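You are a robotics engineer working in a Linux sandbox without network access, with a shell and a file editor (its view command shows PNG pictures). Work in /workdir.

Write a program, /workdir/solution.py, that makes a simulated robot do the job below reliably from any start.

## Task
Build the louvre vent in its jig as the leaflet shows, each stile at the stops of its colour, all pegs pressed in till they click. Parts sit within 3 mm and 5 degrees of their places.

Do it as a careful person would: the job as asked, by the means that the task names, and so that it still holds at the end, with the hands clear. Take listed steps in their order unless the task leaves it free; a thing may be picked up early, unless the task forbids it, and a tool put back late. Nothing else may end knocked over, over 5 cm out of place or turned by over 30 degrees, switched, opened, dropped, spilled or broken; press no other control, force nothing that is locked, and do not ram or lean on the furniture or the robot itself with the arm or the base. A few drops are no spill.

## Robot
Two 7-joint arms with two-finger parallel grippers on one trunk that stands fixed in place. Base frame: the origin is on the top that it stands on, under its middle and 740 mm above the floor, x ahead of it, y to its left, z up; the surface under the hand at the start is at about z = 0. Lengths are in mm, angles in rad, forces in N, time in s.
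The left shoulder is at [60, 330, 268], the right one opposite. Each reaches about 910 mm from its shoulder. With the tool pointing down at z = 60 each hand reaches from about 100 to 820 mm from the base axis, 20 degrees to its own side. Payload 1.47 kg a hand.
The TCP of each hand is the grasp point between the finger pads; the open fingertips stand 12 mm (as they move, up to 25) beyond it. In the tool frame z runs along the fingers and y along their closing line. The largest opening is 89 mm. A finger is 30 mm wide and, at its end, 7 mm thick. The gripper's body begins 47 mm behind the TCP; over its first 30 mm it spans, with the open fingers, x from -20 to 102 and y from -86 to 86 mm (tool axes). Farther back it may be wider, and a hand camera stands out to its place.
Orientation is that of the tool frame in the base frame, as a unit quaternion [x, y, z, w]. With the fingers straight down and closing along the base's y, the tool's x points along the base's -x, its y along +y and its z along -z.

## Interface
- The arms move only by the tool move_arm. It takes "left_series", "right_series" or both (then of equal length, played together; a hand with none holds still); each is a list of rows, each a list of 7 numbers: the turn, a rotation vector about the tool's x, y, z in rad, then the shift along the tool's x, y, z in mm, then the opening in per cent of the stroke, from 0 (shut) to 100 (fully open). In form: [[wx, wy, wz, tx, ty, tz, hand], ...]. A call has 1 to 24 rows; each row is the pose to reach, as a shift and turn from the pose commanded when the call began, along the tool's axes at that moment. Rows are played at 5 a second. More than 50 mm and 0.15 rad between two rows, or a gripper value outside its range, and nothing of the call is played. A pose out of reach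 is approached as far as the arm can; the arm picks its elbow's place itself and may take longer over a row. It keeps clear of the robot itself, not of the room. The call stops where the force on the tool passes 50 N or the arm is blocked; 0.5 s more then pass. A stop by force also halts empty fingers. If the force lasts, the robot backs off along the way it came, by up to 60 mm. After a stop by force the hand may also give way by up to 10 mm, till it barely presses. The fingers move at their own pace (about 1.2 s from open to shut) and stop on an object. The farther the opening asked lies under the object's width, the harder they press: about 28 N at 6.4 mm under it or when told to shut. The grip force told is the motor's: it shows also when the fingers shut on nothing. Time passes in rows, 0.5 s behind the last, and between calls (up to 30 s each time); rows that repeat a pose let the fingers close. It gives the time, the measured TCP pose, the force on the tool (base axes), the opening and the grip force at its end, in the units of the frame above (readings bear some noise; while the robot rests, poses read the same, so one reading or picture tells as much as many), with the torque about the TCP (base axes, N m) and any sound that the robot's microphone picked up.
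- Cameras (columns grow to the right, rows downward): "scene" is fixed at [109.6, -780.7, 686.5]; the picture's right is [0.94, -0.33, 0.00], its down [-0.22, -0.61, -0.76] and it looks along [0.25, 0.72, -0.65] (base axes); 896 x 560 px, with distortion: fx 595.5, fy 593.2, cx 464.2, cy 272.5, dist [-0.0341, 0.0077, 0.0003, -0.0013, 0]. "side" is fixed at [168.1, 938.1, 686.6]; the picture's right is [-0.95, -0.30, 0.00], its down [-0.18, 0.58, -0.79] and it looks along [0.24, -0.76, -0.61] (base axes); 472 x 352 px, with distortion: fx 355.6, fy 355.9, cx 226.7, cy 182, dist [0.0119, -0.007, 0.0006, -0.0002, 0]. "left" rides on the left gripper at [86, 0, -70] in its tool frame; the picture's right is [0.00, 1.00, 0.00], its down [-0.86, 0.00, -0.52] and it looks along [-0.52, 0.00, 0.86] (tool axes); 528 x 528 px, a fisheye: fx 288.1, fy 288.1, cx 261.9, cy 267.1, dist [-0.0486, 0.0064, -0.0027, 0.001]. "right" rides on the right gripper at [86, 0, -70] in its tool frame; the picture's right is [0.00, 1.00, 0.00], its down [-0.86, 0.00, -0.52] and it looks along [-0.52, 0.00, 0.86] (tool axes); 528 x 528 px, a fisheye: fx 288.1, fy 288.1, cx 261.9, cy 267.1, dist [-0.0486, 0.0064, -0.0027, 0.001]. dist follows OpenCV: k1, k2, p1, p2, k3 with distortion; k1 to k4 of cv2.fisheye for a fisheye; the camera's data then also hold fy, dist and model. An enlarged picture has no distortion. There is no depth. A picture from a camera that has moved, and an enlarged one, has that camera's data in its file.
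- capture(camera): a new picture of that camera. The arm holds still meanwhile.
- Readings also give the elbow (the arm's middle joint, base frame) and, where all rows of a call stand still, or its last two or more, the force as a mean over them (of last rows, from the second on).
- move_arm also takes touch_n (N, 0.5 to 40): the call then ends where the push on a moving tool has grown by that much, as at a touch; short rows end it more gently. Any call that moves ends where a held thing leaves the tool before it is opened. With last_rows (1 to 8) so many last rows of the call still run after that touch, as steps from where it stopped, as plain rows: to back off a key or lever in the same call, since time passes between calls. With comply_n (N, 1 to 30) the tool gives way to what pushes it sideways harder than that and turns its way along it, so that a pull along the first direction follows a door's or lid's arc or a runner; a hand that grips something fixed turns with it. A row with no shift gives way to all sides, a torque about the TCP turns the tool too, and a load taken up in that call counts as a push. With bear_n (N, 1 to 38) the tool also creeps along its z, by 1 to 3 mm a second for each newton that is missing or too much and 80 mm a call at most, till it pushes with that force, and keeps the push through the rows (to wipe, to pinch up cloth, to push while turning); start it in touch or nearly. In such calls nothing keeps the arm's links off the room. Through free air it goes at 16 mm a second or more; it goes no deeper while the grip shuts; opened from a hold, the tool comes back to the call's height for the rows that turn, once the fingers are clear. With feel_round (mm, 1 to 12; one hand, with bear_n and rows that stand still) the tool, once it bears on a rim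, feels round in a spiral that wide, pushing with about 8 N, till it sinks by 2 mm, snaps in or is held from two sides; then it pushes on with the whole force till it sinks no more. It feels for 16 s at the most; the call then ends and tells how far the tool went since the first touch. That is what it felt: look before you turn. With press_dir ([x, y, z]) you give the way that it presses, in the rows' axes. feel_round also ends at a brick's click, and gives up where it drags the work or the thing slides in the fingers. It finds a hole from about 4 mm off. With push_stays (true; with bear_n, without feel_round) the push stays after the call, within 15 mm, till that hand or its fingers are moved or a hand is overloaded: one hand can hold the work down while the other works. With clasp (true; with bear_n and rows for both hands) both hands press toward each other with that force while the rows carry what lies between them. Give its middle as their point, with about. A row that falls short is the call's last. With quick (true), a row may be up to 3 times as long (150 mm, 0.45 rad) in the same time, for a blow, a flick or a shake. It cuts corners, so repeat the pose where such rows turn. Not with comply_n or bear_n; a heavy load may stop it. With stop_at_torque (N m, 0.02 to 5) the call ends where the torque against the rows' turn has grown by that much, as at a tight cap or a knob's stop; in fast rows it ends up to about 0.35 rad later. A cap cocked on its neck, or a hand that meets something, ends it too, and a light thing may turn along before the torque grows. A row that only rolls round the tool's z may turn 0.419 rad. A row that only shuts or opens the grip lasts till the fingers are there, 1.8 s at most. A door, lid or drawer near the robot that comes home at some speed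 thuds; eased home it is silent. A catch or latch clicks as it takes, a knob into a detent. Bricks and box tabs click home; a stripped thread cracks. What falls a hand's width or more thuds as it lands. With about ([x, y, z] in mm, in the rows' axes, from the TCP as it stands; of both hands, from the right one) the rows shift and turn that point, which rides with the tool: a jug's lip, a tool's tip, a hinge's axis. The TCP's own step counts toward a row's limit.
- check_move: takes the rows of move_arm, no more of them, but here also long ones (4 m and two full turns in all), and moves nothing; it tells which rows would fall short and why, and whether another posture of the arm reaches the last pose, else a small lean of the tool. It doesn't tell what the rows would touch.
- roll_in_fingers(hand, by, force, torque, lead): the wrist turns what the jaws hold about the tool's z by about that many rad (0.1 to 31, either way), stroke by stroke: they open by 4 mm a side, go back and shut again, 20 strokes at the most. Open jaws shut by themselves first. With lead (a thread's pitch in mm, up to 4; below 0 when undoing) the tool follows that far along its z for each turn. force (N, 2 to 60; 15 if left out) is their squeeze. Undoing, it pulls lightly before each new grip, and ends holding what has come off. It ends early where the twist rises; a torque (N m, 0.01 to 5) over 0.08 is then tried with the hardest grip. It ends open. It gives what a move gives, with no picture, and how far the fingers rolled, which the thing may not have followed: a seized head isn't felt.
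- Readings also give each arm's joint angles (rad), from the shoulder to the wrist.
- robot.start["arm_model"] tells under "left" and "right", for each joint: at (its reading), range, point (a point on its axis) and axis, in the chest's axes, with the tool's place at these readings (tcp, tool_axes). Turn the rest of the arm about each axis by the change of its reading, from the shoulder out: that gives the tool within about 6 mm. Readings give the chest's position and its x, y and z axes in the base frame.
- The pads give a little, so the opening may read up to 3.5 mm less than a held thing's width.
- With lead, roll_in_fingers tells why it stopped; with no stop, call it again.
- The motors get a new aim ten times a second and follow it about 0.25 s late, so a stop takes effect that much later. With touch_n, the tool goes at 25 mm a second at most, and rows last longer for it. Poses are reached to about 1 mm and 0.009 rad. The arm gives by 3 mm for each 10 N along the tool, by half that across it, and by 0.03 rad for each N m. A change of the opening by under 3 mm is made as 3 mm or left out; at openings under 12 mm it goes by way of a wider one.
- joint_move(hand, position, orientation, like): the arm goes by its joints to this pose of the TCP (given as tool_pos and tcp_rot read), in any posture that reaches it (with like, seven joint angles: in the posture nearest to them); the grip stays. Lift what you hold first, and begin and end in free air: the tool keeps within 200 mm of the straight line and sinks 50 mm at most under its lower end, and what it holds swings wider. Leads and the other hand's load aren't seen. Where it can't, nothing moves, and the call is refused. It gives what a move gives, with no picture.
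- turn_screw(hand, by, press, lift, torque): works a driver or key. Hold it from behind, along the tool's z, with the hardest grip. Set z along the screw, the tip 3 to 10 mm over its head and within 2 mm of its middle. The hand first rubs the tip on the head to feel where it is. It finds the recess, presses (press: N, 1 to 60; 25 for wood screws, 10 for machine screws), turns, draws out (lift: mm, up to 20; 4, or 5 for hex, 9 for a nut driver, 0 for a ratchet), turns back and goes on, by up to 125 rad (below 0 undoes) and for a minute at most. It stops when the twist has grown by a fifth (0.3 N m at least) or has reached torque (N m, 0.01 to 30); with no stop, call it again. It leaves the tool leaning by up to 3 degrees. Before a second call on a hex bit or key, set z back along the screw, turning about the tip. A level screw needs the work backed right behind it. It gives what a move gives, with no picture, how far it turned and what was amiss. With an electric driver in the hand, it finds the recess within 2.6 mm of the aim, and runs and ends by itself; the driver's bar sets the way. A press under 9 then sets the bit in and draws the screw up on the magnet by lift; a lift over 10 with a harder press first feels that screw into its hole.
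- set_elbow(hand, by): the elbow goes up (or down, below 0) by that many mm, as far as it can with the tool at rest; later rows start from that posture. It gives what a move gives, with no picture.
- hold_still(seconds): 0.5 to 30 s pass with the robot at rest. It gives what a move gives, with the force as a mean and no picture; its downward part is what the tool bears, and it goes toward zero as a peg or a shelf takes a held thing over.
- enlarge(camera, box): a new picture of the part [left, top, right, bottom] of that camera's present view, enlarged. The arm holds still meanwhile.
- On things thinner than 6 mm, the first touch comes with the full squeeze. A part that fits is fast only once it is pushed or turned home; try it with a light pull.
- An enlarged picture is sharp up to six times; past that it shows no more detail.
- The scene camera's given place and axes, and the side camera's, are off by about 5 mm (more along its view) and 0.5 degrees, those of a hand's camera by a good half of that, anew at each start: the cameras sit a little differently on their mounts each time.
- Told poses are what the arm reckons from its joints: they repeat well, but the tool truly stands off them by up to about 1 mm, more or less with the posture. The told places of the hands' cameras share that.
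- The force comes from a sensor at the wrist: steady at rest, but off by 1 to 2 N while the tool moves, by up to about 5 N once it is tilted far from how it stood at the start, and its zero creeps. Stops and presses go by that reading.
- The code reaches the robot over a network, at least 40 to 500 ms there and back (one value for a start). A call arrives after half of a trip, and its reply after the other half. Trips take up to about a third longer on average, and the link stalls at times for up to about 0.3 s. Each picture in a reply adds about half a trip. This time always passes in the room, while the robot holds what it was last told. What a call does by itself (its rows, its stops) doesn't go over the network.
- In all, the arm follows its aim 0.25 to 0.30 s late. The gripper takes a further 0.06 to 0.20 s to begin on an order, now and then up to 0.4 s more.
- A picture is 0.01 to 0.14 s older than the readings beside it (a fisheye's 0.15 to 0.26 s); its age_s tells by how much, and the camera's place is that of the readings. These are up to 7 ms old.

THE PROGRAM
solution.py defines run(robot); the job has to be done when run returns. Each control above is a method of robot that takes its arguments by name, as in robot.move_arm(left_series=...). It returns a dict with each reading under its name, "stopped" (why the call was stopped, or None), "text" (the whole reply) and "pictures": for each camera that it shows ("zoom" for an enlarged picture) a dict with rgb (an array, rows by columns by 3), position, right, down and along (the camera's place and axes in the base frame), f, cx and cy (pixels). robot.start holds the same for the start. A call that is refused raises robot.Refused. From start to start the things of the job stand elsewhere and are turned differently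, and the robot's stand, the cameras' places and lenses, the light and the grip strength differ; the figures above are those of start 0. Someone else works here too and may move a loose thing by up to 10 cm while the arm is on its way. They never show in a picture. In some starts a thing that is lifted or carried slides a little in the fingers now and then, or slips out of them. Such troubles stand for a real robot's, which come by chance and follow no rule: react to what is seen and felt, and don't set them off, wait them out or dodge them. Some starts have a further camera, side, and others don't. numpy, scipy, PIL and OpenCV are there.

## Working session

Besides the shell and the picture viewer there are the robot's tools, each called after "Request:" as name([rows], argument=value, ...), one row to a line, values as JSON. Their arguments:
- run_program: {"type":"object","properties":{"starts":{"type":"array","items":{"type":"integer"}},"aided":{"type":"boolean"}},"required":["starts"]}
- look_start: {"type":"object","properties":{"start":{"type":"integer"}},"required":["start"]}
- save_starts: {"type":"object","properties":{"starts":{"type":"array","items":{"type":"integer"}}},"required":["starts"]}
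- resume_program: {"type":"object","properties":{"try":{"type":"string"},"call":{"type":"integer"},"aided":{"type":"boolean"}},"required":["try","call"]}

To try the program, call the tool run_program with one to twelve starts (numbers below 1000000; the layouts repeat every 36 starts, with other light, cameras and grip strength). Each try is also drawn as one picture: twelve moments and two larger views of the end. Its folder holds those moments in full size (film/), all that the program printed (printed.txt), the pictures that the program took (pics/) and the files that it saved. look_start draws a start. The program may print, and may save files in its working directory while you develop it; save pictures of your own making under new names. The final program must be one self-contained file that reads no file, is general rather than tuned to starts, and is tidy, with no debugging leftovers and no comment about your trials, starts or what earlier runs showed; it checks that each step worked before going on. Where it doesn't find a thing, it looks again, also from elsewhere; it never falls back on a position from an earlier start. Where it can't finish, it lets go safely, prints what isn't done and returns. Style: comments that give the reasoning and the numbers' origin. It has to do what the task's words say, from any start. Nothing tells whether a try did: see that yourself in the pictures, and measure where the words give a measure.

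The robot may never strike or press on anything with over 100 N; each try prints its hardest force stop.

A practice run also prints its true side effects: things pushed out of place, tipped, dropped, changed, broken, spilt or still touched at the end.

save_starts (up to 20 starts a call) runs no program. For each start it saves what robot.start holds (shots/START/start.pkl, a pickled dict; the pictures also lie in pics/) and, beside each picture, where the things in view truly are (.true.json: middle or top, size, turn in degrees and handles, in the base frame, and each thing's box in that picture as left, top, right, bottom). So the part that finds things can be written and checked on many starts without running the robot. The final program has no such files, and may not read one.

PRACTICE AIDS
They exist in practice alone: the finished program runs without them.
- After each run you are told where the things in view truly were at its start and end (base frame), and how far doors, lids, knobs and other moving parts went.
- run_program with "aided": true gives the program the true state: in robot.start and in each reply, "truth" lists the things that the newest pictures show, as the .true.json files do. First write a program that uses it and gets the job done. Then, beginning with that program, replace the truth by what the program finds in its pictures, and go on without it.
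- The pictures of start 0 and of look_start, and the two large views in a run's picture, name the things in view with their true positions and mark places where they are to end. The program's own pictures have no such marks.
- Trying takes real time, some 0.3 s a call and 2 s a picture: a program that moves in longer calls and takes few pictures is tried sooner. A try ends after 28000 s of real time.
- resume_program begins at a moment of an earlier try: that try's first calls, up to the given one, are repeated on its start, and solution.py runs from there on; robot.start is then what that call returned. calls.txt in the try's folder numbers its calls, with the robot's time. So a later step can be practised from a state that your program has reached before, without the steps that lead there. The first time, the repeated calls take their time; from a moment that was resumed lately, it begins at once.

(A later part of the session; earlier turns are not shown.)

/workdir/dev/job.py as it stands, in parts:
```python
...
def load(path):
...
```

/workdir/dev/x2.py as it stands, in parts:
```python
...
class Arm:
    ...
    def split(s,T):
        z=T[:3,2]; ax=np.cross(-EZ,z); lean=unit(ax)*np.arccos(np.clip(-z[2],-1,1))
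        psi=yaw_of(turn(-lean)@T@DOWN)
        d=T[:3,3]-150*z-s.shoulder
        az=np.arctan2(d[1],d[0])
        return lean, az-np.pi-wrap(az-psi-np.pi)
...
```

View /tmp/ends_a.png

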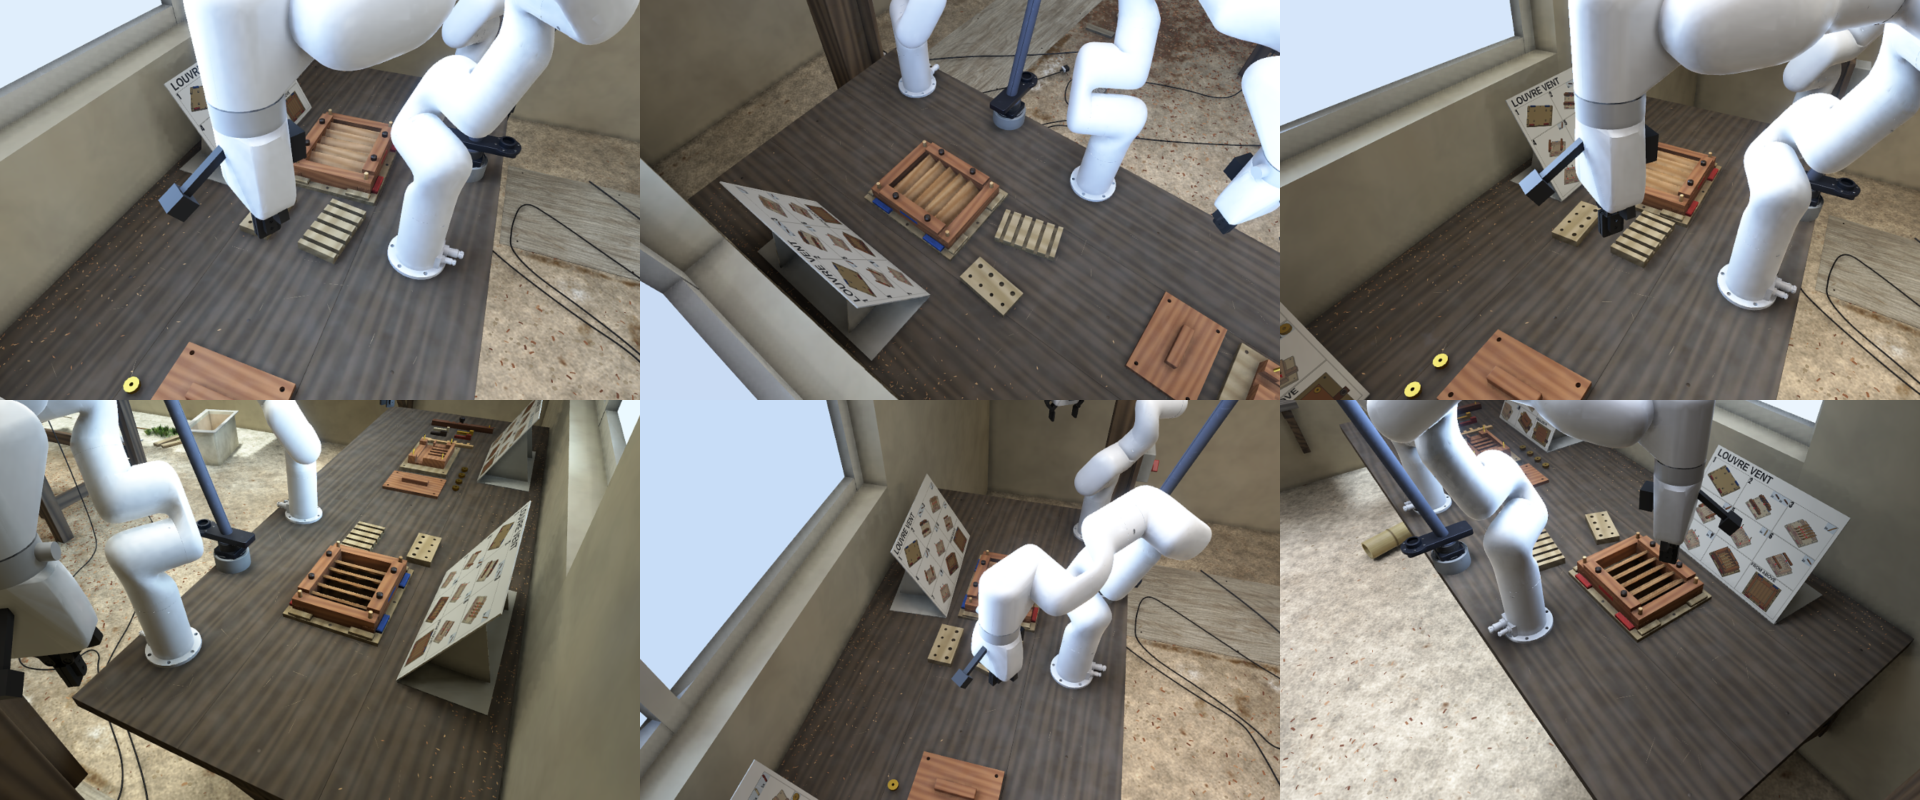

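View /tmp/ends_b.png

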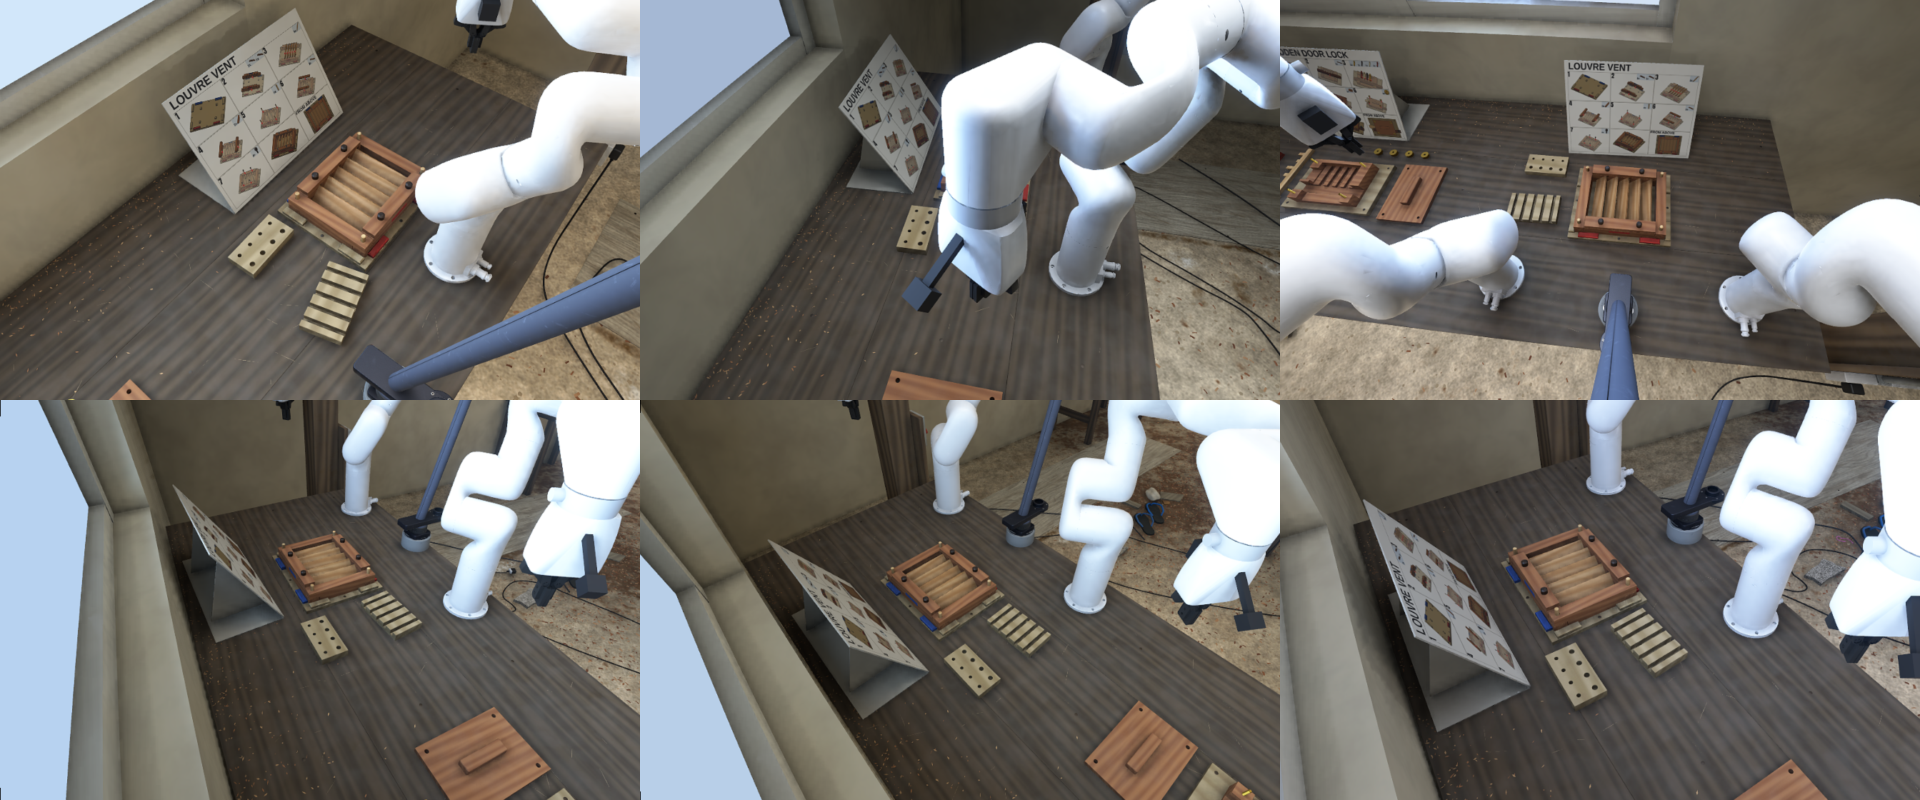

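```bash
cd /workdir && python3 - <<'E'
from PIL import Image
ss=[201,203,205,206,208]
M=Image.new('RGB',(1920,1200))
for k,s in enumerate(ss):
    im=Image.open(f'runs/064_start{s}/film.png').convert('RGB')
    M.paste(im.crop((640,600,1280,1000)).resize((960,600),Image.LANCZOS).crop((160,0,800,600)),((k%3)*640,(k//3)*600))
M.save('/tmp/ends_c.png')
E
for s in 201 203 205 206 208; do echo $s: $(ls runs/064_start$s/pics | grep png | tail -12); done
```

```text
201: 711_zoom.png 719_zoom.png 735_zoom.png 745_zoom.png 747_zoom.png 756_zoom.png 773_zoom.png 783_zoom.png 785_zoom.png 806_zoom.png 808_zoom.png 818_zoom.png
203: 753_zoom.png 763_zoom.png 781_zoom.png 788_zoom.png 790_zoom.png 805_zoom.png 807_zoom.png 815_zoom.png 831_zoom.png 838_zoom.png 841_zoom.png 848_zoom.png
205: 746_zoom.png 755_zoom.png 772_zoom.png 779_zoom.png 781_zoom.png 796_zoom.png 798_zoom.png 807_zoom.png 824_zoom.png 830_zoom.png 832_zoom.png 840_zoom.png
206: 691_zoom.png 707_zoom.png 709_zoom.png 720_zoom.png 738_zoom.png 744_zoom.png 746_zoom.png 752_zoom.png 772_zoom.png 780_zoom.png 782_zoom.png 790_zoom.png
208: 747_zoom.png 756_zoom.png 772_zoom.png 785_zoom.png 787_zoom.png 794_zoom.png 811_zoom.png 827_zoom.png 829_zoom.png 843_zoom.png 845_zoom.png 853_zoom.png
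```

View /tmp/ends_c.png

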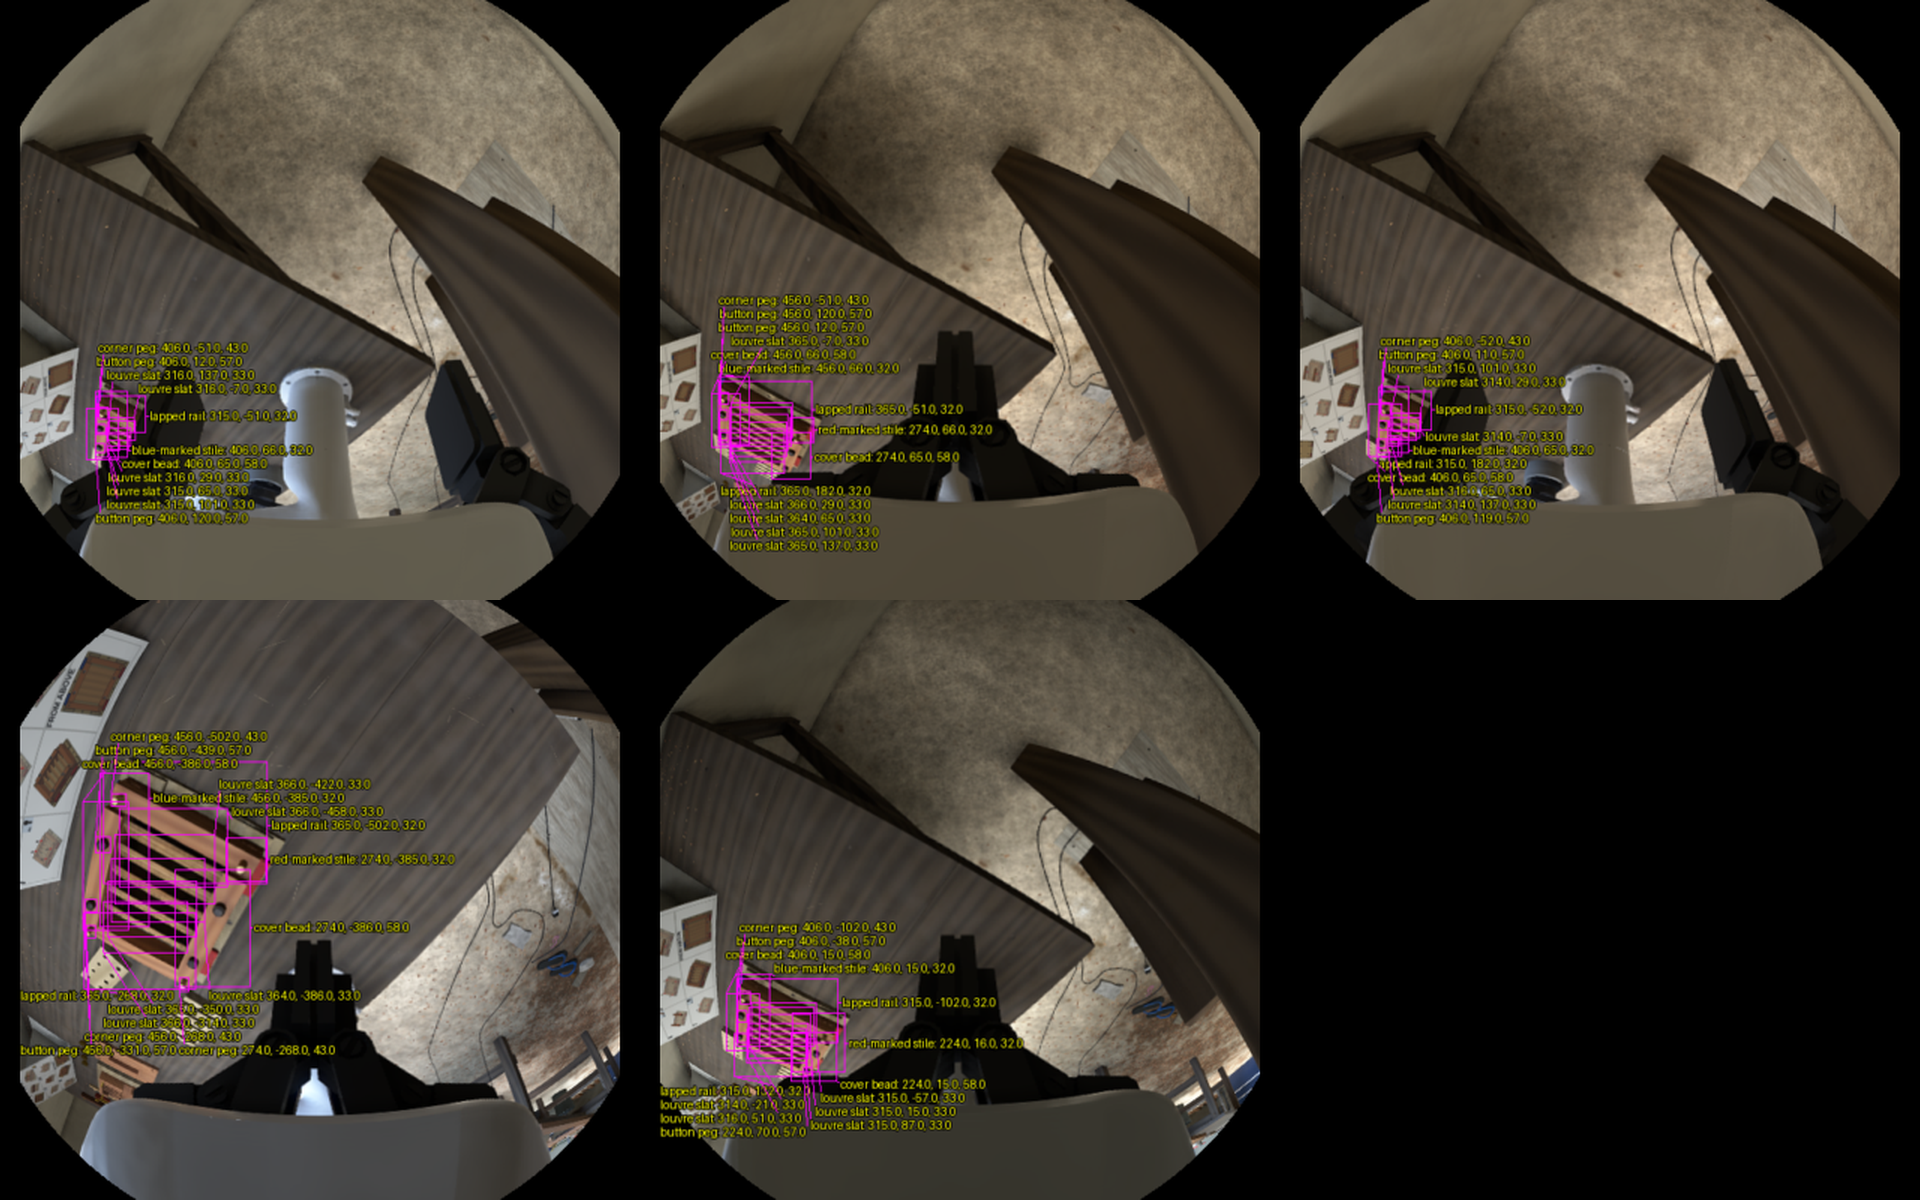

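```bash
cd /workdir && python3 - <<'E'
import glob, json, numpy as np
from PIL import Image, ImageDraw
C={201:(315,65),203:(365,65),205:(315,65),208:(315,15)}
M=Image.new('RGB',(1800,1200))
for r,(s,(cx,cy)) in enumerate(C.items()):
    files=sorted(glob.glob(f'runs/064_start{s}/pics/*.png'), key=lambda f:int(f.split('/')[-1].split('_')[0]))
    pts=[(cx-91,cy-117,68),(cx-91,cy-54,76),(cx-91,cy+54,76)]
    for c,p in enumerate(pts):
        got=0
        for f in files[::-1][:40]:
            j=json.load(open(f[:-4]+'.json'))
            if 'zoom' not in f: continue
            d=np.array(p)-j['position']; z=d@j['along']
            if z<20: continue
            u=j['cx']+j['f']*(d@j['right'])/z; v=j['cy']+j['f']*(d@j['down'])/z
            im=Image.open(f).convert('RGB')
            if 15<u<im.width-15 and 15<v<im.height-15:
                h=max(40,j['f']*35/z)
                t=im.crop((int(u-h),int(v-h),int(u+h),int(v+h))).resize((300,300),Image.LANCZOS)
                ImageDraw.Draw(t).text((3,3),f"{s} {f.split('/')[-1]} peg{c}",fill='yellow')
                M.paste(t,((2*c+got)*300,r*300)); got+=1
                if got==2: break
M.save('/tmp/ends_d.png')
E
```

```text
(no output)
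```

View /tmp/ends_d.png

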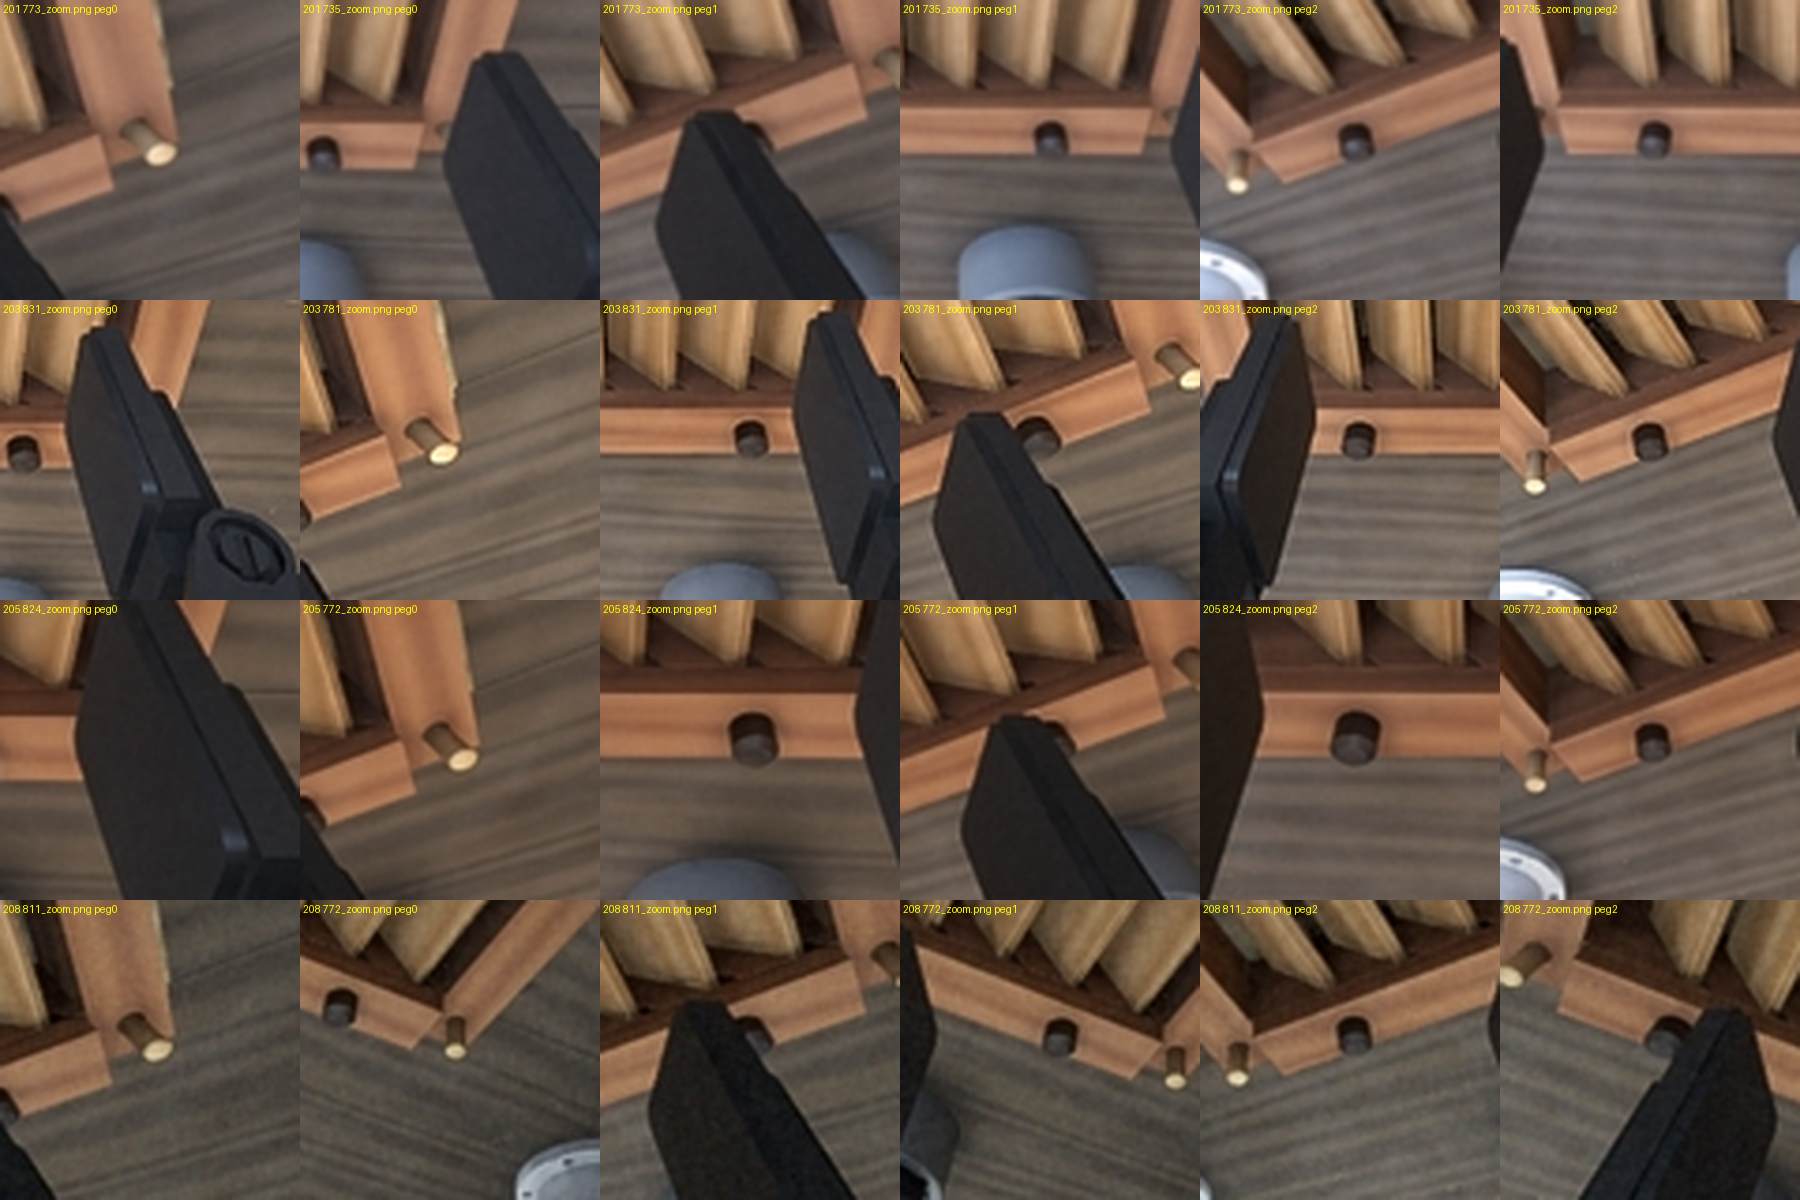

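```bash
cd /workdir && cmp solution.py runs/064_start212/solution.py && echo "solution.py is the file that was run"; grep -nE "open\(|\.save\(|imwrite|pickle|truth|TODO|debug|note\(|show\(|np\.load|import os" solution.py; echo ---; grep -niE "#.*(trial|start [0-9]|earlier run|runs? showed|practice)" solution.py; echo ---; grep -nE "^(import|from) " solution.py; grep -n "print(" solution.py; echo ---; sed -n 1,25p solution.py; echo ---; for s in 203 206 210 211 212; do echo == $s; awk '{print $4,$5,$6,$7,$8}' runs/064_start$s/calls.txt | sort | uniq -c; cat runs/064_start$s/printed.txt | head; done
```

```text
solution.py is the file that was run
---
---
2:import contextlib
3:import functools
4:import itertools
5:from collections import Counter, namedtuple
7:import cv2
8:import numpy as np
9:from scipy import ndimage, optimize
10:from scipy.spatial.transform import Rotation
2351:                print(f"The {shape.name} has left its seat.")
2614:                print(f"{name}: {trouble}")
2616:                print(f"{name}: {trouble}")
2674:        print("The vent is built.")
2676:        print(f"Not done: '{name}' and all steps after it, because {trouble}.")
---
"""Builds the louvre vent in its jig."""
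import contextlib
import functools
import itertools
from collections import Counter, namedtuple

import cv2
import numpy as np
from scipy import ndimage, optimize
from scipy.spatial.transform import Rotation

# ---------------------------------------------------------------------------------------------
# Poses: 4 x 4 matrices in mm, in the base frame unless said otherwise
# ---------------------------------------------------------------------------------------------

EX, EY, EZ = np.eye(3)


def pose(position=(0, 0, 0), rotation=np.eye(3)):
    matrix = np.eye(4)
    matrix[:3, :3] = rotation
    matrix[:3, 3] = position
    return matrix


---
== 203
     62 capture    
    211 check_move    
     45 enlarge    
    473 move_arm    
     16 set_elbow    
The vent is built.
== 206
     64 capture    
    208 check_move    
     41 enlarge    
    426 move_arm    
      9 set_elbow    
rail: the rail did not come between the fingers
rail: the rail is not fully in its seat
The vent is built.
== 210
     63 capture    
    218 check_move    
     45 enlarge    
    499 move_arm    
     15 set_elbow    
The vent is built.
== 211
     60 capture    
    211 check_move    
     45 enlarge    
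    488 move_arm    
     20 set_elbow    
The vent is built.
== 212
     64 capture    
    230 check_move    
     49 enlarge    
      1 joint_move    
    511 move_arm    
     22 set_elbow    
slat 1: the slat slipped out of the fingers
The vent is built.
```

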